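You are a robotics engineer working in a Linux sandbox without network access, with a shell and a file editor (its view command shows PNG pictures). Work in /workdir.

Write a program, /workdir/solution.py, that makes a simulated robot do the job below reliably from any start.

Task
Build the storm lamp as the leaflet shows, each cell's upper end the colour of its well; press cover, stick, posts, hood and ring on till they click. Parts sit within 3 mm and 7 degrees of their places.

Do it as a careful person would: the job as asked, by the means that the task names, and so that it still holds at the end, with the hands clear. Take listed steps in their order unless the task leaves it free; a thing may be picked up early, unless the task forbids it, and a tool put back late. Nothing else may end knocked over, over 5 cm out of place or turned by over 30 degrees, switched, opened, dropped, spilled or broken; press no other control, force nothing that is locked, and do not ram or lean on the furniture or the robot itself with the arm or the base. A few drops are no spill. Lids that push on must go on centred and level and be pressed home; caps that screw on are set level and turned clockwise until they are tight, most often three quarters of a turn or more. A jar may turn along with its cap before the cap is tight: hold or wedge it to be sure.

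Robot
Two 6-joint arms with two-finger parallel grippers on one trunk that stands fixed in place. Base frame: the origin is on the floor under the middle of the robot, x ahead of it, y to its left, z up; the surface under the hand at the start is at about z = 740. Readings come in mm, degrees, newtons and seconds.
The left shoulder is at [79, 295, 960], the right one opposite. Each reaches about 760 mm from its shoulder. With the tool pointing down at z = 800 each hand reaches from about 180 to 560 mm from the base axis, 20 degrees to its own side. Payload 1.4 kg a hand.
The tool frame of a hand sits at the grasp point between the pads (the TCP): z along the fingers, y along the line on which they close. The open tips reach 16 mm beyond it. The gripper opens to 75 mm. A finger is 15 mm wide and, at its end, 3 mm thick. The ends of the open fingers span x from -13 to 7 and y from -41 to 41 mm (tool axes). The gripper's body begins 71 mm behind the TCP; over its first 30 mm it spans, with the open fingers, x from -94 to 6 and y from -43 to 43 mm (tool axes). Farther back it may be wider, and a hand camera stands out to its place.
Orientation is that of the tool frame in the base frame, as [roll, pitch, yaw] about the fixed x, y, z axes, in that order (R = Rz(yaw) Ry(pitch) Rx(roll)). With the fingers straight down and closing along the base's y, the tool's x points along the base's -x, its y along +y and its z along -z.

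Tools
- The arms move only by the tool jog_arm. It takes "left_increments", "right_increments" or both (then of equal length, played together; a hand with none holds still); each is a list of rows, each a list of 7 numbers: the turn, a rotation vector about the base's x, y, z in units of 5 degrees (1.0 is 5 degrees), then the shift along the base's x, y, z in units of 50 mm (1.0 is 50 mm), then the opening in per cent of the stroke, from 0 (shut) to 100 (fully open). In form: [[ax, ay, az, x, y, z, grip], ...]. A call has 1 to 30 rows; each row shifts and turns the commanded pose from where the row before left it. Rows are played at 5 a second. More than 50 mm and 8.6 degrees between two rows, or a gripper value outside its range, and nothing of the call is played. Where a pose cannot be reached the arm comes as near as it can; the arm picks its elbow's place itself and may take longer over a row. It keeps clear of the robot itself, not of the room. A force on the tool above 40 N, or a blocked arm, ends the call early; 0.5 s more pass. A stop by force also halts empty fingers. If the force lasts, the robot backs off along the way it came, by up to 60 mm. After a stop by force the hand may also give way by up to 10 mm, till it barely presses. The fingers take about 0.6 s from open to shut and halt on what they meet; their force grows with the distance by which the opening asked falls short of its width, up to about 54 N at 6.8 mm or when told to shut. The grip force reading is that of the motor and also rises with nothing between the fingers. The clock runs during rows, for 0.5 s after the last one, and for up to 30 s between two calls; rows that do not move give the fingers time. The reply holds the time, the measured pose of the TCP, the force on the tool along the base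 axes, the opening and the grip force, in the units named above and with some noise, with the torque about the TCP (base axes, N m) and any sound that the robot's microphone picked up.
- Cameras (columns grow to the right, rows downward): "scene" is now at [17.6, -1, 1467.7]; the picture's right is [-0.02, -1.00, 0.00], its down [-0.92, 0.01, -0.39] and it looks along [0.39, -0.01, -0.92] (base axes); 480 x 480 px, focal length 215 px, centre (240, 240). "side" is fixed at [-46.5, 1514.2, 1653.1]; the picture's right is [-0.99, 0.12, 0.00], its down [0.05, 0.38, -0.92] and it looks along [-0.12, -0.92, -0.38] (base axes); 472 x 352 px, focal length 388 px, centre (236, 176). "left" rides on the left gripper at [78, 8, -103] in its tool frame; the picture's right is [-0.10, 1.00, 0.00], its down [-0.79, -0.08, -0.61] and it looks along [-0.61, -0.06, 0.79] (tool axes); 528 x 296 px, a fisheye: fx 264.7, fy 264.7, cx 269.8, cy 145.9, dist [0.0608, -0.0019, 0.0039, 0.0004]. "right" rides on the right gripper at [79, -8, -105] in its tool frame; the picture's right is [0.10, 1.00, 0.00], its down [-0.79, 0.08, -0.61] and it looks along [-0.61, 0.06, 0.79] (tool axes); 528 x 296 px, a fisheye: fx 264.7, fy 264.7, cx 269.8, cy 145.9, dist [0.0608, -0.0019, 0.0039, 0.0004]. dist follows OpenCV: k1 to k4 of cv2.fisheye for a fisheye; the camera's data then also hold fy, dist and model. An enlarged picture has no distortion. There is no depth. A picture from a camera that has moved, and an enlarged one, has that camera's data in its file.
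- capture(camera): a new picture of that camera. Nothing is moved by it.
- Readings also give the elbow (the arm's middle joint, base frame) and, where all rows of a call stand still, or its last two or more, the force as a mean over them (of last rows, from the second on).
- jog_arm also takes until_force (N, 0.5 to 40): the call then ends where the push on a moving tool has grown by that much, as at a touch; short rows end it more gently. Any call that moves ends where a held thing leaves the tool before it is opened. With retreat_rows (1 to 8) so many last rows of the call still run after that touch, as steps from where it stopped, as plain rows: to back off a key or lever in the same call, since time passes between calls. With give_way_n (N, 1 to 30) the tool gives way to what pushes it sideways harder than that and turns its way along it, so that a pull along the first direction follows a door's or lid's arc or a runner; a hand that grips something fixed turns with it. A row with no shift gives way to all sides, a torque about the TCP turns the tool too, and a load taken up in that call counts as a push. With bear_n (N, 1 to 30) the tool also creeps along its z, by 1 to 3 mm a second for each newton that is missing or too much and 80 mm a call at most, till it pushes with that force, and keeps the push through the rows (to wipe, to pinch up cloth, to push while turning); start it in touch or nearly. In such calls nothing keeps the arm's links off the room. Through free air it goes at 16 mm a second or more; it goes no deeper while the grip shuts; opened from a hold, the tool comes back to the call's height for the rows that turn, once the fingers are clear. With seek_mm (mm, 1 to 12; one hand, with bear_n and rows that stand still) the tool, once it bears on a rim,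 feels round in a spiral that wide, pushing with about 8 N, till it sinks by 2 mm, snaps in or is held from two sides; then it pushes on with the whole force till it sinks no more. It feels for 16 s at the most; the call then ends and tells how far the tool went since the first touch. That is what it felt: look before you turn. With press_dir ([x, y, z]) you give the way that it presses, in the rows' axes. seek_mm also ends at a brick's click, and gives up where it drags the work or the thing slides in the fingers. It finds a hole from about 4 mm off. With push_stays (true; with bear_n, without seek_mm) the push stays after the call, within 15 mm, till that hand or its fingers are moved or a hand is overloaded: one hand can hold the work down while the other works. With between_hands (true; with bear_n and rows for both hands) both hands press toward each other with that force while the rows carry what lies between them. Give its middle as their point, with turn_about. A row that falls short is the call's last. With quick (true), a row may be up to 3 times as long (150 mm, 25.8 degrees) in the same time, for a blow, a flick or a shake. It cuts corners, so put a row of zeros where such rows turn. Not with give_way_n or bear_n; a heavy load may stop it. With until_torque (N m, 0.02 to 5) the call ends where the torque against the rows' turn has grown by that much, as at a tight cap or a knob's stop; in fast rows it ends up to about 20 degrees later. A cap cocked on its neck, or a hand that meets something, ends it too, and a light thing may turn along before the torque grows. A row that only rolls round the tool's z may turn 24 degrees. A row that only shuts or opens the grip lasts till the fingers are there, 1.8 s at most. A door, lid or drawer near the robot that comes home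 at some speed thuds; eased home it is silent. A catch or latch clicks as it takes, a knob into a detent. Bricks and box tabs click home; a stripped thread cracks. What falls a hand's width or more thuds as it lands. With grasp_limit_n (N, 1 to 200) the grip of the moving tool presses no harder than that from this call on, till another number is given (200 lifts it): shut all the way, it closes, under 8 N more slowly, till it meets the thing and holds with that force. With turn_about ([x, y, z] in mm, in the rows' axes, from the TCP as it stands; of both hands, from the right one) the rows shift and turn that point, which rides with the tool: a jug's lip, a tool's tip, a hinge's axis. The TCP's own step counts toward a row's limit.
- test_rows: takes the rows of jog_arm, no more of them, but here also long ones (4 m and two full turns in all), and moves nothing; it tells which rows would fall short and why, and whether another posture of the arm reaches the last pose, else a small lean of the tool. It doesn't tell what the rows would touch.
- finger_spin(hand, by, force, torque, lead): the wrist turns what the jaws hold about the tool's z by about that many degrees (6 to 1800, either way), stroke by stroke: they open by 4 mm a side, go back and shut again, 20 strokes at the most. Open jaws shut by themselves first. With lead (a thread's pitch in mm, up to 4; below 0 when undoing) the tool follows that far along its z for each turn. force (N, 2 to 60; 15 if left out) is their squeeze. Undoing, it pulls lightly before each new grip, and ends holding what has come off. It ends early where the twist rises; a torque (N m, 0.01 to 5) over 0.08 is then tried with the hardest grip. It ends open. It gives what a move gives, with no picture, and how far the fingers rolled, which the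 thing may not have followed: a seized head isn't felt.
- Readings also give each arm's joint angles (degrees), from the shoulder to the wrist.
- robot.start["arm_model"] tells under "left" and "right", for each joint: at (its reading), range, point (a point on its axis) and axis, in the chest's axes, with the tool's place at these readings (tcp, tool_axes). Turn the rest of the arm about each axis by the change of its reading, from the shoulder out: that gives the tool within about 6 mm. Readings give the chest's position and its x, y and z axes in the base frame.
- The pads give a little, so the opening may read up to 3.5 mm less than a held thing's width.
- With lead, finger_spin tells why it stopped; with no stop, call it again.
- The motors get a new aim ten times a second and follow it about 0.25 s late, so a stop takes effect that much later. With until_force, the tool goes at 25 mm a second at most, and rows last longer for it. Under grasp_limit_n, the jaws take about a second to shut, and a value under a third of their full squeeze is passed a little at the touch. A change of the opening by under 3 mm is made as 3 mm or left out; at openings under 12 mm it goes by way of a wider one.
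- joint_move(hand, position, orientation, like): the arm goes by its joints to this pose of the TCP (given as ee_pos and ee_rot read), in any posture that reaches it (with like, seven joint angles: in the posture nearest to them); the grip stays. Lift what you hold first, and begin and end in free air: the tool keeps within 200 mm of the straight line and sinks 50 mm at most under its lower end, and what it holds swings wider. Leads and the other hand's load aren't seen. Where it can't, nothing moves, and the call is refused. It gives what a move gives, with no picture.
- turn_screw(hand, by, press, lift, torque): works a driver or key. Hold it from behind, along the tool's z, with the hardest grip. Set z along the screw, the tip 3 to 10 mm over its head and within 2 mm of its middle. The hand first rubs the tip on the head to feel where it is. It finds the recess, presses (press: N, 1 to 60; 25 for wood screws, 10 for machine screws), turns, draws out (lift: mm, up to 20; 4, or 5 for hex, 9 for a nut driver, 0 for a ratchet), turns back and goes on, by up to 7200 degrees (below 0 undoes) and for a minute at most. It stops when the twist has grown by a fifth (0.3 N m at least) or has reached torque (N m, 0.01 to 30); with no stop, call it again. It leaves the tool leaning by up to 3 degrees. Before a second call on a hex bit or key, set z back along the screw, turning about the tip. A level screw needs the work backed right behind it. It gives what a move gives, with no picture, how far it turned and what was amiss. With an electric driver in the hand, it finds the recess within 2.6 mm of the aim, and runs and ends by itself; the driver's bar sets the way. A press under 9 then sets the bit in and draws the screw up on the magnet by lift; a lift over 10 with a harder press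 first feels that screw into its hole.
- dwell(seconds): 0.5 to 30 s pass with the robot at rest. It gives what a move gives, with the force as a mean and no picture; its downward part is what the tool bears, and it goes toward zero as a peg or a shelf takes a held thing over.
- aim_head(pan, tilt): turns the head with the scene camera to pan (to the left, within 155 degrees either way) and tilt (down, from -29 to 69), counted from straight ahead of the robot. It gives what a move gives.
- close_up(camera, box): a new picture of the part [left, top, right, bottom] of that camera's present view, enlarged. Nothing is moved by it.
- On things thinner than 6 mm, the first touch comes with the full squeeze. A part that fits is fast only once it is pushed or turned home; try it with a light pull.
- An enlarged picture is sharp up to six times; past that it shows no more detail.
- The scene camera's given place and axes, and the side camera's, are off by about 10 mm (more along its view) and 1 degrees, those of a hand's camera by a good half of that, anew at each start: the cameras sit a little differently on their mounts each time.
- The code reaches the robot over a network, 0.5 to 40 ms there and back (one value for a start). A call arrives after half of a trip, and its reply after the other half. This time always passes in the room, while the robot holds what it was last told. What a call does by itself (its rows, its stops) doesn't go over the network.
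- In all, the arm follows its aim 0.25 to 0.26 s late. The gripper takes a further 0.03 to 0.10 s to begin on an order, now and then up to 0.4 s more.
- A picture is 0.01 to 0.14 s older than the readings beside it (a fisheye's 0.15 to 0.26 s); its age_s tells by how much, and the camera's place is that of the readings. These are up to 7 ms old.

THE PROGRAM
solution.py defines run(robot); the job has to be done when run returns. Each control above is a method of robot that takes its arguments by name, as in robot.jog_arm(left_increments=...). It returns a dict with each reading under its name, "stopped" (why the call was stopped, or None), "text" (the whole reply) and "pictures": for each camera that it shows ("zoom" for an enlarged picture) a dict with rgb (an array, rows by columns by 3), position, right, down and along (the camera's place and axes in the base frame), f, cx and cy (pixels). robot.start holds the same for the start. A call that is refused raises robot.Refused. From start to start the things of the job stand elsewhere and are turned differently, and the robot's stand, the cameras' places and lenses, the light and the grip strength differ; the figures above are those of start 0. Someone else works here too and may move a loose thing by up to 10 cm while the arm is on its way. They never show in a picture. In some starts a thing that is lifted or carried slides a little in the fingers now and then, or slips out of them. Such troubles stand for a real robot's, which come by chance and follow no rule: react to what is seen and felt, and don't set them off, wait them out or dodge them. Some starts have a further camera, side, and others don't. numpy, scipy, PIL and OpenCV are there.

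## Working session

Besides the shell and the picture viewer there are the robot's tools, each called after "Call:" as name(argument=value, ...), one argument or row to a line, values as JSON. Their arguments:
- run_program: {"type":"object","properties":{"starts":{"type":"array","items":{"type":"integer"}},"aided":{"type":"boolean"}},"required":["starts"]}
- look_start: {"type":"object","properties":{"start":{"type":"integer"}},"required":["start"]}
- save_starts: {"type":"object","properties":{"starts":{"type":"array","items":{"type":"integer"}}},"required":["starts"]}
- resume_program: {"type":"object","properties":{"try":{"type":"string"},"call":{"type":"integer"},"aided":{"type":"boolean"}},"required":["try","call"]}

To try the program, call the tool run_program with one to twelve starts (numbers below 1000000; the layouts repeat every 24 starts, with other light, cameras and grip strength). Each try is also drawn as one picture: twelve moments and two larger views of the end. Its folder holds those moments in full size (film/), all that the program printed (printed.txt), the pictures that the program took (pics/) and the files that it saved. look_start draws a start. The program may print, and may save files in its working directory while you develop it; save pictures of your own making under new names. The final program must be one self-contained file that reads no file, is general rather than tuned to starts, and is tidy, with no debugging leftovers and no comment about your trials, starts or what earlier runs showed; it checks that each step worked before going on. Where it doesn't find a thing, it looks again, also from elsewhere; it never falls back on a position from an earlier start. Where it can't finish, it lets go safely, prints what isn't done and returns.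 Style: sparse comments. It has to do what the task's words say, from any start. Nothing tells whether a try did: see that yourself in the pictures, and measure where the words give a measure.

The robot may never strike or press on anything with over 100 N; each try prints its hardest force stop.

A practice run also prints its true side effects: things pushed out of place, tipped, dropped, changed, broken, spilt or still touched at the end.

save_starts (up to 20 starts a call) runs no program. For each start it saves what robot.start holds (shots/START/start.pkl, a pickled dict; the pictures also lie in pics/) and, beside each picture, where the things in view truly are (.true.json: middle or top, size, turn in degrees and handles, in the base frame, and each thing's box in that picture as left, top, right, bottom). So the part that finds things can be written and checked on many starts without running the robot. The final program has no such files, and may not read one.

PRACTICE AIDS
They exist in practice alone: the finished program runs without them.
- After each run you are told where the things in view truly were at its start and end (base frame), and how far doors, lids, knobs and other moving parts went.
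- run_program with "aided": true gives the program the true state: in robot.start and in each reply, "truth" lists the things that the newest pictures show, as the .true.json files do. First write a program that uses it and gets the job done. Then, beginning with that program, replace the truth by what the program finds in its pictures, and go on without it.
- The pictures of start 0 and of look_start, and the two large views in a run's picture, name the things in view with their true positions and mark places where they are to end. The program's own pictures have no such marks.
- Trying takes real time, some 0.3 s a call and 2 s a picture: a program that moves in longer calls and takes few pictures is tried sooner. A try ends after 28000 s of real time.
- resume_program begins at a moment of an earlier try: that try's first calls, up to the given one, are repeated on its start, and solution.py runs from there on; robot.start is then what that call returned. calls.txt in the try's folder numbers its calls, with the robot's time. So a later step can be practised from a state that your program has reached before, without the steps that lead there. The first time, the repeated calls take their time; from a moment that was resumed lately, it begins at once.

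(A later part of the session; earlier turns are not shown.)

Call:
run_program(
  starts=[86,87,88,89,90,91,92,93,94,95,96,97],
)

```text
start 86: the program ran to its end; ended at 1320 s after 854 calls; force stops 0; side effects: none; picture: runs/050_start86/film.png
truly, at the start (base frame, mm): lamp base middle [489.0, -60.0, 757.0], turned -90.0 degrees; lamp cell middle [328.0, -82.0, 765.0], turned -88.0 degrees; lamp cell middle [407.0, -17.0, 765.0], turned -154.0 degrees; lamp cell middle [343.0, 76.0, 770.0], turned 97.0 degrees; lamp cell middle [407.0, 85.0, 770.0], turned 97.0 degrees; reflector middle [451.0, -371.0, 753.0], turned -169.0 degrees; clear globe middle [575.0, -334.0, 784.0], turned -87.0 degrees; cell cover middle [386.0, -227.0, 770.0], turned -123.0 degrees; light stick middle [531.0, 181.0, 781.0], turned -83.0 degrees; guard post middle [466.0, 173.0, 798.0], turned -83.0 degrees; guard post middle [477.0, 94.0, 798.0], turned -83.0 degrees; lamp hood middle [540.0, -195.0, 756.0], turned -40.0 degrees; carrying ring middle [582.0, -48.0, 748.0], turned 88.0 degrees; cross divider middle [360.0, 435.0, 782.0], turned -90.0 degrees; cross divider middle [412.0, 435.0, 782.0], turned -90.0 degrees; cross divider middle [464.0, 435.0, 782.0], turned -90.0 degrees
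truly, at the end (base frame, mm): lamp base middle [488.0, -63.0, 757.0], turned -89.0 degrees; lamp cell middle [470.0, -45.0, 771.0], turned -168.0 degrees; lamp cell middle [507.0, -44.0, 771.0], turned 83.0 degrees; lamp cell middle [470.0, -81.0, 771.0], turned 84.0 degrees; clear globe middle [488.0, -63.0, 851.0], turned -56.0 degrees; cell cover middle [489.0, -63.0, 796.0], turned -90.0 degrees; light stick middle [489.0, -63.0, 850.0], turned -104.0 degrees; guard post middle [489.0, -23.0, 856.0], turned -120.0 degrees; guard post middle [489.0, -102.0, 856.0], turned -31.0 degrees; lamp hood middle [489.0, -63.0, 912.0], turned -90.0 degrees; carrying ring middle [489.0, -63.0, 949.0], turned -90.0 degrees; cross divider middle [360.0, 435.0, 782.0], turned -90.0 degrees; cross divider middle [412.0, 435.0, 782.0], turned -90.0 degrees; cross divider middle [464.0, 435.0, 782.0], turned -90.0 degrees; short mould wall middle [520.0, 435.0, 771.0], turned -90.0 degrees; short drying block middle [470.0, 435.0, 749.0], turned -90.0 degrees
The lamp is built.

start 87: the program ran to its end; ended at 1170 s after 749 calls; force stops 0; side effects: none; picture: runs/050_start87/film.png
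truly, at the start (base frame, mm): lamp base middle [367.0, -66.0, 757.0], turned -84.0 degrees; lamp cell middle [293.0, 208.0, 765.0], turned 39.0 degrees; lamp cell middle [240.0, -62.0, 765.0], turned -141.0 degrees; lamp cell middle [238.0, 57.0, 770.0], turned 90.0 degrees; lamp cell middle [303.0, 58.0, 770.0], turned 90.0 degrees; reflector middle [475.0, -265.0, 753.0], turned -107.0 degrees; clear globe middle [372.0, -359.0, 784.0], turned -45.0 degrees; cell cover middle [260.0, -396.0, 770.0], turned -166.0 degrees; light stick middle [438.0, 138.0, 781.0], turned -90.0 degrees; guard post middle [373.0, 138.0, 798.0], turned -90.0 degrees; guard post middle [373.0, 58.0, 798.0], turned -90.0 degrees; lamp hood middle [344.0, -206.0, 756.0], turned 57.0 degrees; carrying ring middle [469.0, -100.0, 748.0], turned -114.0 degrees; lamp parts board middle [338.0, 98.0, 749.0], turned -90.0 degrees; storm lamp leaflet middle [624.0, -48.0, 873.0], turned -90.0 degrees; cross divider middle [260.0, 435.0, 782.0], turned -90.0 degrees
truly, at the end (base frame, mm): lamp base middle [364.0, -68.0, 757.0], turned -85.0 degrees; lamp cell middle [385.0, -85.0, 771.0], turned 30.0 degrees; lamp cell middle [347.0, -88.0, 771.0], turned 66.0 degrees; lamp cell middle [381.0, -48.0, 771.0], turned 66.0 degrees; reflector middle [364.0, -68.0, 819.0], turned -72.0 degrees; clear globe middle [364.0, -69.0, 851.0], turned 4.0 degrees; cell cover middle [364.0, -68.0, 796.0], turned -85.0 degrees; light stick middle [364.0, -68.0, 850.0], turned -85.0 degrees; guard post middle [361.0, -29.0, 856.0], turned -145.0 degrees; guard post middle [368.0, -108.0, 856.0], turned -40.0 degrees; lamp hood middle [364.0, -68.0, 912.0], turned 95.0 degrees; carrying ring middle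 [364.0, -68.0, 949.0], turned -85.0 degrees; cross divider middle [364.0, 435.0, 782.0], turned -90.0 degrees; short mould wall middle [420.0, 435.0, 771.0], turned -90.0 degrees; cross divider middle [312.0, 435.0, 782.0], turned -90.0 degrees; short mould wall middle [478.0, 435.0, 771.0], turned -90.0 degrees
The lamp is built.

start 88: the program ran to its end; ended at 2351 s after 1329 calls; force stops 0; side effects: none; picture: runs/050_start88/film.png
truly, at the start (base frame, mm): lamp base middle [383.0, -112.0, 757.0], turned -87.0 degrees; lamp cell middle [401.0, 169.0, 765.0], turned 6.0 degrees; lamp cell middle [456.0, 159.0, 765.0], turned -80.0 degrees; lamp cell middle [265.0, 20.0, 770.0], turned 90.0 degrees; lamp cell middle [330.0, 20.0, 770.0], turned 90.0 degrees; reflector middle [336.0, -471.0, 753.0], turned 26.0 degrees; clear globe middle [455.0, -431.0, 784.0], turned 81.0 degrees; cell cover middle [266.0, -261.0, 770.0], turned -120.0 degrees; light stick middle [465.0, 100.0, 781.0], turned -90.0 degrees; guard post middle [400.0, 100.0, 798.0], turned -90.0 degrees; guard post middle [400.0, 20.0, 798.0], turned -90.0 degrees; lamp hood middle [436.0, -264.0, 756.0], turned -46.0 degrees; carrying ring middle [286.0, -53.0, 748.0], turned -131.0 degrees; lamp parts board middle [365.0, 60.0, 749.0], turned -90.0 degrees; storm lamp leaflet middle [624.0, -98.0, 873.0], turned -90.0 degrees; cross divider middle [260.0, 385.0, 782.0], turned -90.0 degrees
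truly, at the end (base frame, mm): lamp base middle [380.0, -114.0, 757.0], turned -87.0 degrees; lamp cell middle [361.0, -96.0, 771.0], turned -66.0 degrees; lamp cell middle [400.0, -131.0, 771.0], turned -138.0 degrees; lamp cell middle [399.0, -94.0, 771.0], turned 67.0 degrees; lamp cell middle [364.0, -133.0, 771.0], turned 64.0 degrees; clear globe middle [381.0, -114.0, 851.0], turned 99.0 degrees; cell cover middle [381.0, -114.0, 796.0], turned -87.0 degrees; light stick middle [381.0, -114.0, 850.0], turned -177.0 degrees; guard post middle [379.0, -74.0, 856.0], turned -148.0 degrees; guard post middle [383.0, -153.0, 856.0], turned -42.0 degrees; lamp hood middle [381.0, -114.0, 912.0], turned -87.0 degrees; carrying ring middle [381.0, -114.0, 949.0], turned -88.0 degrees; cross divider middle [364.0, 385.0, 782.0], turned -90.0 degrees; short mould wall middle [420.0, 385.0, 771.0], turned -90.0 degrees; cross divider middle [312.0, 385.0, 782.0], turned -90.0 degrees; short mould wall middle [478.0, 385.0, 771.0], turned -90.0 degrees
The lamp is built.

start 89: the program ran to its end; ended at 1280 s after 812 calls; force stops 0; side effects: none; picture: runs/050_start89/film.png
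truly, at the start (base frame, mm): lamp base middle [543.0, -43.0, 757.0], turned -12.0 degrees; lamp cell middle [491.0, 305.0, 765.0], turned -101.0 degrees; lamp cell middle [383.0, 255.0, 765.0], turned -146.0 degrees; lamp cell middle [365.0, 70.0, 770.0], turned 90.0 degrees; lamp cell middle [430.0, 70.0, 770.0], turned 90.0 degrees; reflector middle [508.0, -332.0, 753.0], turned 62.0 degrees; clear globe middle [412.0, -389.0, 784.0], turned 172.0 degrees; cell cover middle [374.0, -139.0, 770.0], turned -136.0 degrees; light stick middle [565.0, 150.0, 781.0], turned -90.0 degrees; guard post middle [500.0, 150.0, 798.0], turned -90.0 degrees; guard post middle [500.0, 70.0, 798.0], turned -90.0 degrees; lamp hood middle [535.0, -197.0, 756.0], turned -44.0 degrees; carrying ring middle [562.0, 210.0, 748.0], turned -82.0 degrees; cross divider middle [360.0, 435.0, 782.0], turned -90.0 degrees; cross divider middle [412.0, 435.0, 782.0], turned -90.0 degrees; cross divider middle [464.0, 435.0, 782.0], turned -90.0 degrees
truly, at the end (base frame, mm): lamp base middle [535.0, -39.0, 757.0], turned -10.0 degrees; lamp cell middle [557.0, -23.0, 771.0], turned 143.0 degrees; lamp cell middle [514.0, -54.0, 771.0], turned -170.0 degrees; lamp cell middle [550.0, -60.0, 771.0], turned 52.0 degrees; lamp cell middle [520.0, -17.0, 771.0], turned 78.0 degrees; reflector middle [535.0, -38.0, 819.0], turned 82.0 degrees; clear globe middle [534.0, -38.0, 851.0], turned -137.0 degrees; cell cover middle [535.0, -38.0, 796.0], turned -10.0 degrees; light stick middle [535.0, -38.0, 850.0], turned -114.0 degrees; guard post middle [496.0, -32.0, 856.0], turned -84.0 degrees; guard post middle [574.0, -45.0, 856.0], turned -130.0 degrees; lamp hood middle [535.0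, -38.0, 912.0], turned -10.0 degrees; carrying ring middle [535.0, -38.0, 949.0], turned -10.0 degrees; cross divider middle [360.0, 435.0, 782.0], turned -90.0 degrees; cross divider middle [412.0, 435.0, 782.0], turned -90.0 degrees; cross divider middle [464.0, 435.0, 782.0], turned -90.0 degrees
The lamp is built.

start 90: the program ran to its end; ended at 1197 s after 756 calls; force stops 0; side effects: none; picture: runs/050_start90/film.png
truly, at the start (base frame, mm): lamp base middle [292.0, 16.0, 757.0], turned -12.0 degrees; lamp cell middle [312.0, 306.0, 765.0], turned 53.0 degrees; lamp cell middle [436.0, 275.0, 765.0], turned 37.0 degrees; lamp cell middle [215.0, 120.0, 770.0], turned 90.0 degrees; lamp cell middle [280.0, 120.0, 770.0], turned 90.0 degrees; reflector middle [282.0, -284.0, 753.0], turned 45.0 degrees; clear globe middle [424.0, -331.0, 784.0], turned 41.0 degrees; cell cover middle [237.0, -163.0, 770.0], turned -125.0 degrees; light stick middle [415.0, 200.0, 781.0], turned -90.0 degrees; guard post middle [350.0, 200.0, 798.0], turned -90.0 degrees; guard post middle [350.0, 120.0, 798.0], turned -90.0 degrees; lamp hood middle [368.0, -181.0, 756.0], turned -179.0 degrees; carrying ring middle [409.0, -11.0, 748.0], turned 122.0 degrees; lamp parts board middle [315.0, 160.0, 749.0], turned -90.0 degrees; storm lamp leaflet middle [574.0, 2.0, 873.0], turned -90.0 degrees; cross divider middle [314.0, 485.0, 782.0], turned -90.0 degrees
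truly, at the end (base frame, mm): lamp base middle [292.0, 17.0, 757.0], turned -12.0 degrees; lamp cell middle [270.0, 3.0, 771.0], turned 71.0 degrees; lamp cell middle [314.0, 31.0, 771.0], turned -20.0 degrees; lamp cell middle [278.0, 39.0, 771.0], turned 81.0 degrees; clear globe middle [292.0, 17.0, 851.0], turned 90.0 degrees; cell cover middle [292.0, 17.0, 796.0], turned -12.0 degrees; light stick middle [292.0, 17.0, 850.0], turned -87.0 degrees; guard post middle [253.0, 26.0, 856.0], turned -71.0 degrees; guard post middle [331.0, 9.0, 856.0], turned -72.0 degrees; lamp hood middle [292.0, 17.0, 912.0], turned 168.0 degrees; carrying ring middle [292.0, 17.0, 949.0], turned -11.0 degrees; short mould wall middle [370.0, 485.0, 771.0], turned -90.0 degrees; cross divider middle [314.0, 485.0, 782.0], turned -90.0 degrees; short mould wall middle [428.0, 485.0, 771.0], turned -90.0 degrees; picnic box leaflet middle [576.0, 439.0, 873.0], turned 90.0 degrees; skimming bowl leaflet middle [576.0, -435.0, 873.0], turned 90.0 degrees
The lamp is built.

start 91: the program ran to its end; ended at 1170 s after 693 calls; force stops 1, the hardest at 40 N; side effects: none; picture: runs/050_start91/film.png
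truly, at the start (base frame, mm): lamp base middle [450.0, -57.0, 757.0], turned 83.0 degrees; lamp cell middle [306.0, 147.0, 770.0], turned 90.0 degrees; lamp cell middle [297.0, 207.0, 765.0], turned -47.0 degrees; lamp cell middle [306.0, 67.0, 770.0], turned 90.0 degrees; lamp cell middle [371.0, 67.0, 770.0], turned 90.0 degrees; reflector middle [352.0, -336.0, 753.0], turned -96.0 degrees; clear globe middle [505.0, -350.0, 784.0], turned 117.0 degrees; cell cover middle [318.0, -222.0, 770.0], turned -138.0 degrees; light stick middle [506.0, 147.0, 781.0], turned -90.0 degrees; guard post middle [441.0, 147.0, 798.0], turned -90.0 degrees; guard post middle [441.0, 67.0, 798.0], turned -90.0 degrees; lamp hood middle [489.0, -206.0, 756.0], turned -45.0 degrees; carrying ring middle [488.0, 295.0, 748.0], turned -102.0 degrees; lamp parts board middle [406.0, 107.0, 749.0], turned -90.0 degrees; cross divider middle [310.0, 435.0, 782.0], turned -90.0 degrees; cross divider middle [362.0, 435.0, 782.0], turned -90.0 degrees
truly, at the end (base frame, mm): lamp base middle [448.0, -58.0, 757.0], turned 83.0 degrees; lamp cell middle [431.0, -37.0, 771.0], turned 53.0 degrees; lamp cell middle [463.0, -78.0, 771.0], turned -87.0 degrees; lamp cell middle [426.0, -74.0, 771.0], turned 66.0 degrees; lamp cell middle [468.0, -42.0, 771.0], turned 68.0 degrees; reflector middle [447.0, -58.0, 819.0], turned -58.0 degrees; clear globe middle [451.0, -316.0, 769.0], turned 160.0 degrees; cell cover middle [447.0, -58.0, 796.0], turned 83.0 degrees; light stick middle [447.0, -58.0, 850.0], turned -141.0 degrees; guard post middle [441.0, 147.0, 798.0], turned -90.0 degrees; guard post middle [441.0, 67.0, 798.0], turned -90.0 degrees; lamp hood middle [489.0, -205.0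, 756.0], turned -45.0 degrees; carrying ring middle [488.0, 295.0, 748.0], turned -102.0 degrees; cross divider middle [362.0, 435.0, 782.0], turned -90.0 degrees; cross divider middle [414.0, 435.0, 782.0], turned -90.0 degrees; cross divider middle [310.0, 435.0, 782.0], turned -90.0 degrees
Not done: the globe is not home: the globe is not where it should be. Not fitted: globe, post, post, hood, ring.

start 92: the program ran to its end; ended at 1480 s after 905 calls; force stops 0; side effects: none; picture: runs/050_start92/film.png
truly, at the start (base frame, mm): lamp base middle [414.0, -39.0, 757.0], turned -70.0 degrees; lamp cell middle [284.0, 2.0, 765.0], turned -119.0 degrees; lamp cell middle [496.0, 205.0, 765.0], turned -44.0 degrees; lamp cell middle [265.0, 70.0, 770.0], turned 90.0 degrees; lamp cell middle [330.0, 70.0, 770.0], turned 90.0 degrees; reflector middle [374.0, -324.0, 753.0], turned 87.0 degrees; clear globe middle [476.0, -385.0, 784.0], turned -76.0 degrees; cell cover middle [296.0, -201.0, 770.0], turned -150.0 degrees; light stick middle [465.0, 150.0, 781.0], turned -90.0 degrees; guard post middle [400.0, 150.0, 798.0], turned -90.0 degrees; guard post middle [400.0, 70.0, 798.0], turned -90.0 degrees; lamp hood middle [446.0, -193.0, 756.0], turned -67.0 degrees; carrying ring middle [375.0, 243.0, 748.0], turned 132.0 degrees; lamp parts board middle [365.0, 110.0, 749.0], turned -90.0 degrees; storm lamp leaflet middle [624.0, -48.0, 873.0], turned -90.0 degrees; cross divider middle [312.0, 435.0, 782.0], turned -90.0 degrees
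truly, at the end (base frame, mm): lamp base middle [412.0, -40.0, 757.0], turned -70.0 degrees; lamp cell middle [389.0, -29.0, 771.0], turned -114.0 degrees; lamp cell middle [437.0, -50.0, 771.0], turned -69.0 degrees; lamp cell middle [423.0, -16.0, 771.0], turned 66.0 degrees; lamp cell middle [402.0, -63.0, 771.0], turned 65.0 degrees; reflector middle [413.0, -39.0, 819.0], turned 137.0 degrees; clear globe middle [413.0, -40.0, 851.0], turned -29.0 degrees; cell cover middle [413.0, -39.0, 796.0], turned -69.0 degrees; light stick middle [413.0, -39.0, 850.0], turned -130.0 degrees; guard post middle [399.0, -2.0, 856.0], turned -144.0 degrees; guard post middle [427.0, -76.0, 856.0], turned -25.0 degrees; lamp hood middle [413.0, -39.0, 912.0], turned -69.0 degrees; carrying ring middle [413.0, -39.0, 949.0], turned -70.0 degrees; cross divider middle [364.0, 435.0, 782.0], turned -90.0 degrees; short mould wall middle [420.0, 435.0, 771.0], turned -90.0 degrees; cross divider middle [312.0, 435.0, 782.0], turned -90.0 degrees
The lamp is built.

start 93: the program ran to its end; ended at 1128 s after 721 calls; force stops 0; side effects: none; picture: runs/050_start93/film.png
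truly, at the start (base frame, mm): lamp base middle [320.0, -6.0, 757.0], turned 104.0 degrees; lamp cell middle [342.0, 336.0, 765.0], turned 107.0 degrees; lamp cell middle [257.0, 304.0, 765.0], turned 172.0 degrees; lamp cell middle [215.0, 120.0, 770.0], turned 90.0 degrees; lamp cell middle [280.0, 120.0, 770.0], turned 90.0 degrees; reflector middle [351.0, -352.0, 753.0], turned 164.0 degrees; clear globe middle [403.0, -270.0, 784.0], turned 175.0 degrees; cell cover middle [235.0, -151.0, 770.0], turned -121.0 degrees; light stick middle [415.0, 200.0, 781.0], turned -90.0 degrees; guard post middle [350.0, 200.0, 798.0], turned -90.0 degrees; guard post middle [350.0, 120.0, 798.0], turned -90.0 degrees; lamp hood middle [395.0, -149.0, 756.0], turned -38.0 degrees; carrying ring middle [375.0, 267.0, 748.0], turned -116.0 degrees; lamp parts board middle [315.0, 160.0, 749.0], turned -90.0 degrees; storm lamp leaflet middle [574.0, 2.0, 873.0], turned -90.0 degrees; cross divider middle [314.0, 485.0, 782.0], turned -90.0 degrees
truly, at the end (base frame, mm): lamp base middle [320.0, -6.0, 757.0], turned 104.0 degrees; lamp cell middle [297.0, 7.0, 771.0], turned 43.0 degrees; lamp cell middle [342.0, -20.0, 771.0], turned 170.0 degrees; lamp cell middle [333.0, 16.0, 771.0], turned 133.0 degrees; lamp cell middle [306.0, -28.0, 771.0], turned 73.0 degrees; clear globe middle [319.0, -6.0, 851.0], turned -141.0 degrees; cell cover middle [320.0, -6.0, 796.0], turned 104.0 degrees; light stick middle [320.0, -6.0, 850.0], turned -16.0 degrees; guard post middle [329.0, -44.0, 856.0], turned -151.0 degrees; guard post middle [310.0, 32.0, 856.0], turned -136.0 degrees; lamp hood middle [320.0, -6.0, 912.0], turned -76.0 degrees; carrying ring middle [320.0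, -6.0, 949.0], turned -76.0 degrees; skimming bowl leaflet middle [576.0, -435.0, 873.0], turned 90.0 degrees; short mould wall middle [370.0, 485.0, 771.0], turned -90.0 degrees; cross divider middle [314.0, 485.0, 782.0], turned -90.0 degrees; short mould wall middle [428.0, 485.0, 771.0], turned -90.0 degrees
The lamp is built.

start 94: the program ran to its end; ended at 1266 s after 807 calls; force stops 0; side effects: none; picture: runs/050_start94/film.png
truly, at the start (base frame, mm): lamp base middle [378.0, 7.0, 757.0], turned 110.0 degrees; lamp cell middle [215.0, 200.0, 770.0], turned 90.0 degrees; lamp cell middle [292.0, 289.0, 765.0], turned -76.0 degrees; lamp cell middle [215.0, 120.0, 770.0], turned 90.0 degrees; lamp cell middle [280.0, 120.0, 770.0], turned 90.0 degrees; reflector middle [308.0, -267.0, 753.0], turned -162.0 degrees; clear globe middle [263.0, -385.0, 784.0], turned -85.0 degrees; cell cover middle [224.0, -120.0, 770.0], turned -106.0 degrees; light stick middle [415.0, 200.0, 781.0], turned -90.0 degrees; guard post middle [350.0, 200.0, 798.0], turned -90.0 degrees; guard post middle [350.0, 120.0, 798.0], turned -90.0 degrees; lamp hood middle [388.0, -136.0, 756.0], turned -46.0 degrees; carrying ring middle [361.0, 313.0, 748.0], turned -83.0 degrees; lamp parts board middle [315.0, 160.0, 749.0], turned -90.0 degrees; storm lamp leaflet middle [574.0, 2.0, 873.0], turned -90.0 degrees; cross divider middle [314.0, 485.0, 782.0], turned -90.0 degrees
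truly, at the end (base frame, mm): lamp base middle [378.0, 7.0, 757.0], turned 110.0 degrees; lamp cell middle [401.0, -5.0, 771.0], turned 19.0 degrees; lamp cell middle [354.0, 17.0, 771.0], turned -133.0 degrees; lamp cell middle [389.0, 30.0, 771.0], turned -8.0 degrees; lamp cell middle [366.0, -18.0, 771.0], turned 63.0 degrees; clear globe middle [377.0, 6.0, 851.0], turned 24.0 degrees; cell cover middle [377.0, 6.0, 796.0], turned 110.0 degrees; light stick middle [377.0, 7.0, 850.0], turned 6.0 degrees; guard post middle [391.0, -31.0, 856.0], turned -145.0 degrees; guard post middle [364.0, 43.0, 856.0], turned -41.0 degrees; lamp hood middle [377.0, 6.0, 912.0], turned -70.0 degrees; carrying ring middle [377.0, 6.0, 949.0], turned -70.0 degrees; short mould wall middle [370.0, 485.0, 771.0], turned -90.0 degrees; cross divider middle [314.0, 485.0, 782.0], turned -90.0 degrees; short mould wall middle [428.0, 485.0, 771.0], turned -90.0 degrees; picnic box leaflet middle [576.0, 439.0, 873.0], turned 90.0 degrees
The lamp is built.

start 95: the program ran to its end; ended at 1355 s after 880 calls; force stops 0; side effects: none; picture: runs/050_start95/film.png
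truly, at the start (base frame, mm): lamp base middle [535.0, -54.0, 757.0], turned -18.0 degrees; lamp cell middle [345.0, -48.0, 765.0], turned 23.0 degrees; lamp cell middle [415.0, -55.0, 765.0], turned 78.0 degrees; lamp cell middle [375.0, 57.0, 770.0], turned 89.0 degrees; lamp cell middle [440.0, 56.0, 770.0], turned 89.0 degrees; reflector middle [517.0, -395.0, 753.0], turned -151.0 degrees; clear globe middle [429.0, -350.0, 784.0], turned -102.0 degrees; cell cover middle [368.0, -199.0, 770.0], turned -131.0 degrees; light stick middle [576.0, 133.0, 781.0], turned -91.0 degrees; guard post middle [511.0, 135.0, 798.0], turned -91.0 degrees; guard post middle [510.0, 55.0, 798.0], turned -91.0 degrees; lamp hood middle [532.0, -210.0, 756.0], turned -33.0 degrees; carrying ring middle [470.0, 243.0, 748.0], turned 28.0 degrees; lamp parts board middle [476.0, 95.0, 749.0], turned -91.0 degrees; cross divider middle [360.0, 435.0, 782.0], turned -90.0 degrees; cross divider middle [412.0, 435.0, 782.0], turned -90.0 degrees
truly, at the end (base frame, mm): lamp base middle [531.0, -54.0, 757.0], turned -19.0 degrees; lamp cell middle [555.0, -41.0, 771.0], turned 4.0 degrees; lamp cell middle [507.0, -65.0, 771.0], turned 74.0 degrees; lamp cell middle [542.0, -76.0, 771.0], turned 56.0 degrees; lamp cell middle [520.0, -29.0, 771.0], turned 70.0 degrees; clear globe middle [530.0, -53.0, 851.0], turned 32.0 degrees; cell cover middle [531.0, -53.0, 796.0], turned -19.0 degrees; light stick middle [531.0, -53.0, 850.0], turned -79.0 degrees; guard post middle [494.0, -40.0, 856.0], turned -94.0 degrees; guard post middle [568.0, -66.0, 856.0], turned -124.0 degrees; lamp hood middle [531.0, -53.0, 912.0], turned -19.0 degrees; carrying ring middle [531.0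, -53.0, 949.0], turned -20.0 degrees; cross divider middle [360.0, 435.0, 782.0], turned -90.0 degrees; cross divider middle [412.0, 435.0, 782.0], turned -90.0 degrees; cross divider middle [464.0, 435.0, 782.0], turned -90.0 degrees; short mould wall middle [520.0, 435.0, 771.0], turned -90.0 degrees
The lamp is built.

start 96: the program ran to its end; ended at 1286 s after 807 calls; force stops 0; side effects: none; picture: runs/050_start96/film.png
truly, at the start (base frame, mm): lamp base middle [274.0, 5.0, 757.0], turned 101.0 degrees; lamp cell middle [433.0, -6.0, 765.0], turned -90.0 degrees; lamp cell middle [361.0, 38.0, 765.0], turned 112.0 degrees; lamp cell middle [215.0, 120.0, 770.0], turned 90.0 degrees; lamp cell middle [280.0, 120.0, 770.0], turned 90.0 degrees; reflector middle [319.0, -307.0, 753.0], turned 77.0 degrees; clear globe middle [406.0, -291.0, 784.0], turned -83.0 degrees; cell cover middle [221.0, -185.0, 770.0], turned -137.0 degrees; light stick middle [415.0, 200.0, 781.0], turned -90.0 degrees; guard post middle [350.0, 200.0, 798.0], turned -90.0 degrees; guard post middle [350.0, 120.0, 798.0], turned -90.0 degrees; lamp hood middle [391.0, -139.0, 756.0], turned -43.0 degrees; carrying ring middle [229.0, 291.0, 748.0], turned 51.0 degrees; lamp parts board middle [315.0, 160.0, 749.0], turned -90.0 degrees; cross divider middle [314.0, 485.0, 782.0], turned -90.0 degrees; cross divider middle [262.0, 485.0, 782.0], turned -90.0 degrees
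truly, at the end (base frame, mm): lamp base middle [274.0, 4.0, 757.0], turned 102.0 degrees; lamp cell middle [251.0, 18.0, 771.0], turned 52.0 degrees; lamp cell middle [296.0, -10.0, 771.0], turned 124.0 degrees; lamp cell middle [288.0, 26.0, 771.0], turned 72.0 degrees; lamp cell middle [259.0, -18.0, 771.0], turned 86.0 degrees; reflector middle [273.0, 4.0, 819.0], turned 133.0 degrees; clear globe middle [273.0, 4.0, 851.0], turned -27.0 degrees; cell cover middle [274.0, 4.0, 796.0], turned 101.0 degrees; light stick middle [274.0, 4.0, 850.0], turned -79.0 degrees; guard post middle [281.0, -34.0, 856.0], turned -154.0 degrees; guard post middle [266.0, 43.0, 856.0], turned -138.0 degrees; lamp hood middle [274.0, 4.0, 912.0], turned -79.0 degrees; carrying ring middle [274.0, 4.0, 949.0], turned -79.0 degrees; short mould wall middle [370.0, 485.0, 771.0], turned -90.0 degrees; skimming bowl leaflet middle [576.0, -435.0, 873.0], turned 90.0 degrees; cross divider middle [314.0, 485.0, 782.0], turned -90.0 degrees
The lamp is built.

start 97: the program ran to its end; ended at 1149 s after 758 calls; force stops 0; side effects: none; picture: runs/050_start97/film.png
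truly, at the start (base frame, mm): lamp base middle [302.0, -6.0, 757.0], turned -102.0 degrees; lamp cell middle [418.0, -82.0, 765.0], turned -8.0 degrees; lamp cell middle [270.0, 259.0, 765.0], turned -40.0 degrees; lamp cell middle [221.0, 99.0, 770.0], turned 90.0 degrees; lamp cell middle [286.0, 99.0, 770.0], turned 90.0 degrees; reflector middle [416.0, -373.0, 753.0], turned -30.0 degrees; clear globe middle [200.0, -358.0, 784.0], turned -33.0 degrees; cell cover middle [247.0, -174.0, 770.0], turned -150.0 degrees; light stick middle [421.0, 179.0, 781.0], turned -90.0 degrees; guard post middle [356.0, 179.0, 798.0], turned -90.0 degrees; guard post middle [356.0, 99.0, 798.0], turned -90.0 degrees; lamp hood middle [394.0, -224.0, 756.0], turned -9.0 degrees; carrying ring middle [375.0, 320.0, 748.0], turned -133.0 degrees; lamp parts board middle [321.0, 139.0, 749.0], turned -90.0 degrees; storm lamp leaflet middle [574.0, 2.0, 873.0], turned -90.0 degrees; cross divider middle [314.0, 485.0, 782.0], turned -90.0 degrees
truly, at the end (base frame, mm): lamp base middle [300.0, -5.0, 757.0], turned -102.0 degrees; lamp cell middle [286.0, 17.0, 771.0], turned 55.0 degrees; lamp cell middle [315.0, -27.0, 771.0], turned -82.0 degrees; lamp cell middle [279.0, -19.0, 771.0], turned 78.0 degrees; lamp cell middle [322.0, 9.0, 771.0], turned 77.0 degrees; reflector middle [301.0, -5.0, 819.0], turned 47.0 degrees; clear globe middle [301.0, -5.0, 851.0], turned -106.0 degrees; cell cover middle [301.0, -5.0, 796.0], turned -103.0 degrees; light stick middle [301.0, -5.0, 850.0], turned -74.0 degrees; guard post middle [310.0, 34.0, 856.0], turned -178.0 degrees; guard post middle [292.0, -43.0, 856.0], turned -163.0 degrees; lamp hood middle [301.0, -5.0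, 912.0], turned 77.0 degrees; carrying ring middle [301.0, -5.0, 949.0], turned -103.0 degrees; short mould wall middle [370.0, 485.0, 771.0], turned -90.0 degrees; skimming bowl leaflet middle [576.0, -435.0, 873.0], turned 90.0 degrees; short mould wall middle [428.0, 485.0, 771.0], turned -90.0 degrees
The lamp is built.
```

View /workdir/runs/050_start91/film.png

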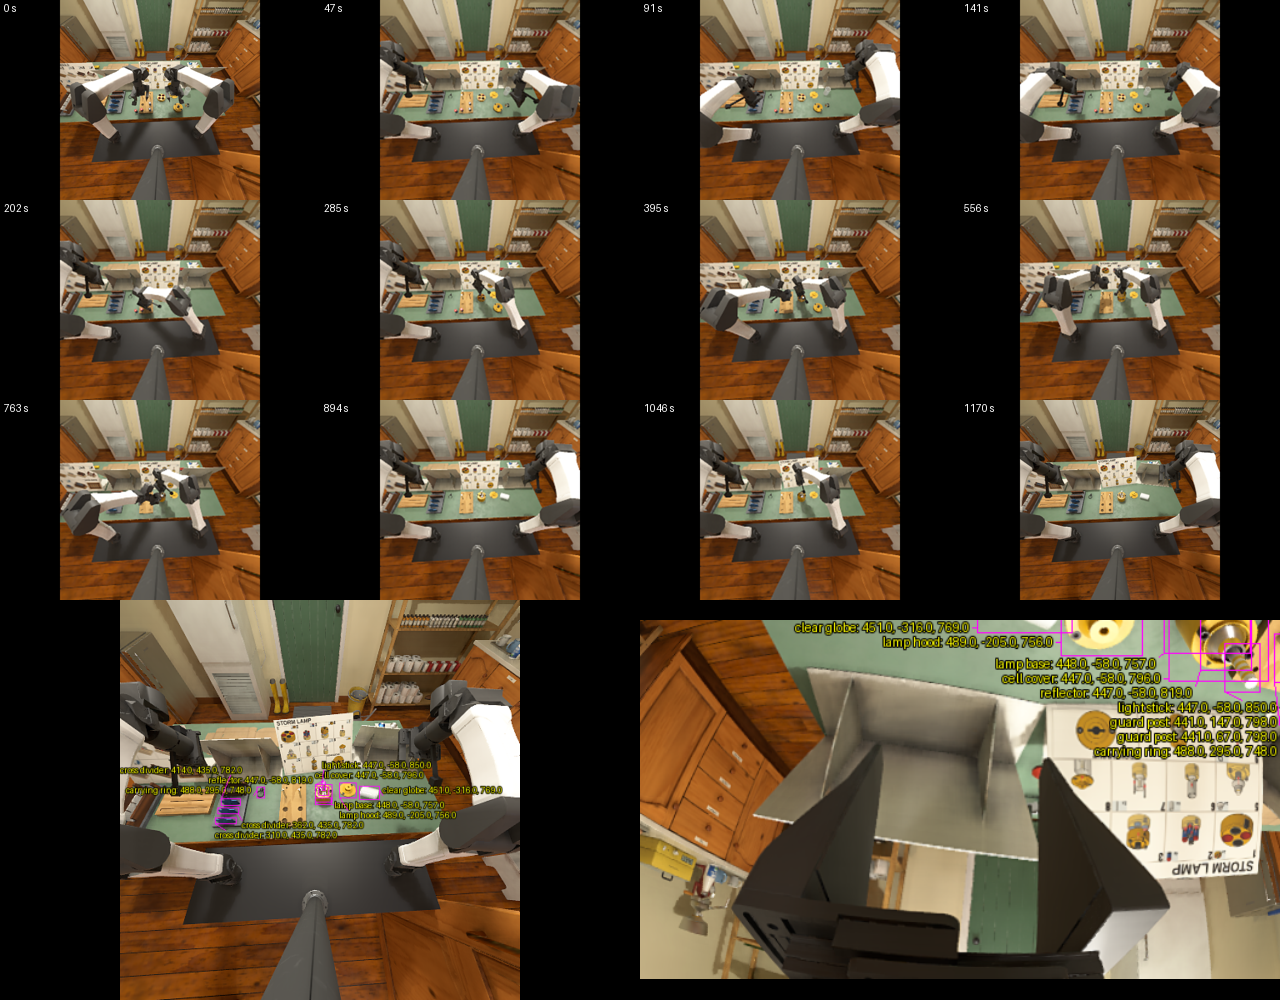

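```bash
cd /workdir; ls runs/050_start91; grep -n -i "stop\|thud\|left the\|leaves\|snap" runs/050_start91/calls.txt | cut -c1-260 | head -40; sed -n 1,5p runs/050_start91/calls.txt | cut -c1-300
```

```text
calls.txt
film
film.png
pics
printed.txt
solution.py
1 2.6 s dwell
2 2.6 s capture
3 2.7 s capture
4 4.3 s jog_arm
5 4.3 s close_up
```

```bash
cd /workdir && awk '$2>770' runs/050_start91/calls.txt | awk '{printf "%s:%s:%s ", $1,$2,substr($4,1,3)}' | fold -w 200; echo; ls runs/050_start91/pics | grep png | tail -110 | tr '\n' ' '; cat runs/050_start91/printed.txt
```

```text
477:771.0:jog 478:772.8:jog 479:772.8:clo 480:773.0:clo 481:775.0:jog 482:776.8:jog 483:778.5:jog 484:781.8:jog 485:781.8:clo 486:782.3:clo 487:786.7:jog 488:788.5:jog 489:788.5:clo 490:788.9:clo 491:
791.0:jog 492:791.0:clo 493:791.4:clo 494:793.5:jog 495:795.8:jog 496:795.9:clo 497:796.1:clo 498:798.1:jog 499:799.9:jog 500:801.6:jog 501:803.4:jog 502:805.2:jog 503:805.2:clo 504:805.6:clo 505:807.
8:jog 506:809.7:jog 507:811.7:jog 508:811.7:clo 509:811.9:clo 510:815.2:jog 511:815.2:clo 512:815.8:clo 513:819.5:jog 514:819.6:clo 515:820.2:clo 516:822.0:jog 517:825.2:jog 518:825.2:clo 519:825.9:cl
o 520:826.6:tes 521:832.1:jog 522:832.2:cap 523:832.3:clo 524:834.8:jog 525:834.8:clo 526:837.3:jog 527:837.4:clo 528:839.3:jog 529:841.0:jog 530:842.8:jog 531:845.9:jog 532:849.3:jog 533:849.3:clo 53
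4:850.5:tes 535:855.5:jog 536:859.4:jog 537:863.4:jog 538:867.3:jog 539:868.9:jog 540:872.8:jog 541:872.9:tes 542:878.2:jog 543:878.3:tes 544:881.5:jog 545:881.5:clo 546:885.9:tes 547:889.0:jog 548:88
9.1:clo 549:889.4:tes 550:893.6:jog 551:893.7:tes 552:898.8:jog 553:898.9:clo 554:899.2:tes 555:904.4:jog 556:904.5:tes 557:908.4:jog 558:908.5:clo 559:908.8:tes 560:912.5:jog 561:912.6:clo 562:917.2:
tes 563:920.1:jog 564:920.2:clo 565:920.5:tes 566:923.8:jog 567:923.9:tes 568:929.2:jog 569:929.2:clo 570:929.5:clo 571:933.4:tes 572:938.5:jog 573:938.6:tes 574:943.0:jog 575:943.0:clo 576:943.3:tes 
577:947.9:jog 578:948.0:tes 579:954.3:jog 580:954.4:clo 581:954.6:tes 582:961.0:jog 583:961.1:tes 584:965.2:jog 585:965.3:clo 586:969.3:tes 587:972.9:jog 588:972.9:cap 589:973.0:clo 590:977.2:jog 591:
977.3:tes 592:980.4:jog 593:980.5:clo 594:983.2:tes 595:985.9:jog 596:986.0:clo 597:986.8:tes 598:993.3:jog 599:995.1:jog 600:995.1:cap 601:995.2:clo 602:997.2:jog 603:999.0:jog 604:1000.7:jog 605:100
3.3:jog 606:1003.3:clo 607:1005.3:jog 608:1007.1:jog 609:1008.8:jog 610:1012.2:jog 611:1012.2:clo 612:1012.6:tes 613:1016.7:jog 614:1016.8:clo 615:1019.0:tes 616:1021.8:jog 617:1021.8:clo 618:1022.1:t
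es 619:1027.6:jog 620:1027.7:tes 621:1034.1:jog 622:1034.1:clo 623:1034.3:tes 624:1040.7:jog 625:1040.8:tes 626:1045.8:jog 627:1045.8:clo 628:1046.1:tes 629:1049.3:jog 630:1049.3:clo 631:1051.9:tes 63
2:1055.2:jog 633:1055.3:clo 634:1055.6:tes 635:1059.1:jog 636:1059.2:clo 637:1063.3:jog 638:1063.4:tes 639:1066.0:jog 640:1066.0:clo 641:1068.8:tes 642:1071.3:jog 643:1071.4:clo 644:1071.7:tes 645:107
5.8:jog 646:1075.9:tes 647:1081.5:jog 648:1081.5:clo 649:1081.8:tes 650:1087.4:jog 651:1087.5:tes 652:1091.4:jog 653:1094.3:jog 654:1094.5:tes 655:1097.8:jog 656:1097.8:clo 657:1100.0:tes 658:1102.6:j
og 659:1102.6:clo 660:1102.9:tes 661:1105.3:jog 662:1105.3:clo 663:1106.0:tes 664:1112.5:jog 665:1115.9:jog 666:1115.9:cap 667:1116.0:clo 668:1120.2:jog 669:1120.3:tes 670:1123.3:jog 671:1123.3:clo 67
2:1125.9:tes 673:1128.5:jog 674:1128.5:clo 675:1128.8:tes 676:1134.5:jog 677:1134.6:tes 678:1140.4:jog 679:1140.4:clo 680:1140.7:tes 681:1146.5:jog 682:1146.6:tes 683:1151.5:jog 684:1151.6:clo 685:115
2.2:tes 686:1158.6:jog 687:1158.6:cap 688:1158.7:clo 689:1159.0:tes 690:1161.0:jog 691:1164.2:jog 692:1164.3:tes 693:1170.1:jog 
413_zoom.png 416_zoom.png 417_zoom.png 421_left.png 422_zoom.png 425_zoom.png 428_zoom.png 431_zoom.png 440_zoom.png 441_zoom.png 442_zoom.png 448_zoom.png 449_zoom.png 451_zoom.png 452_zoom.png 455_zoom.png 456_zoom.png 459_zoom.png 460_zoom.png 462_zoom.png 463_zoom.png 465_zoom.png 466_zoom.png 473_zoom.png 474_zoom.png 477_zoom.png 478_zoom.png 482_right.png 483_zoom.png 486_zoom.png 488_zoom.png 491_zoom.png 500_zoom.png 501_zoom.png 502_zoom.png 505_zoom.png 506_zoom.png 508_zoom.png 509_zoom.png 513_zoom.png 514_zoom.png 519_zoom.png 520_zoom.png 522_zoom.png 523_zoom.png 527_zoom.png 528_zoom.png 533_zoom.png 534_zoom.png 537_zoom.png 538_zoom.png 540_zoom.png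 541_zoom.png 544_zoom.png 545_zoom.png 552_zoom.png 553_zoom.png 557_zoom.png 558_zoom.png 560_zoom.png 561_zoom.png 563_zoom.png 564_zoom.png 567_zoom.png 568_zoom.png 571_right.png 572_zoom.png 574_zoom.png 576_zoom.png 583_zoom.png 595_zoom.png 598_zoom.png 604_zoom.png 609_zoom.png 612_zoom.png 615_zoom.png 620_zoom.png 621_zoom.png 627_zoom.png 632_zoom.png 637_zoom.png 640_right.png 641_zoom.png 645_zoom.png 648_zoom.png 653_right.png 654_zoom.png 659_zoom.png 664_zoom.png 667_zoom.png 670_zoom.png 675_zoom.png 681_zoom.png 684_zoom.png 687_zoom.png 690_zoom.png 694_zoom.png 697_zoom.png 702_zoom.png 710_zoom.png 714_zoom.png 717_zoom.png 721_right.png 722_zoom.png 726_zoom.png 729_zoom.png 734_zoom.png 739_zoom.png 742_right.png 743_zoom.png Not done: the globe is not home: the globe is not where it should be. Not fitted: globe, post, post, hood, ring.
```

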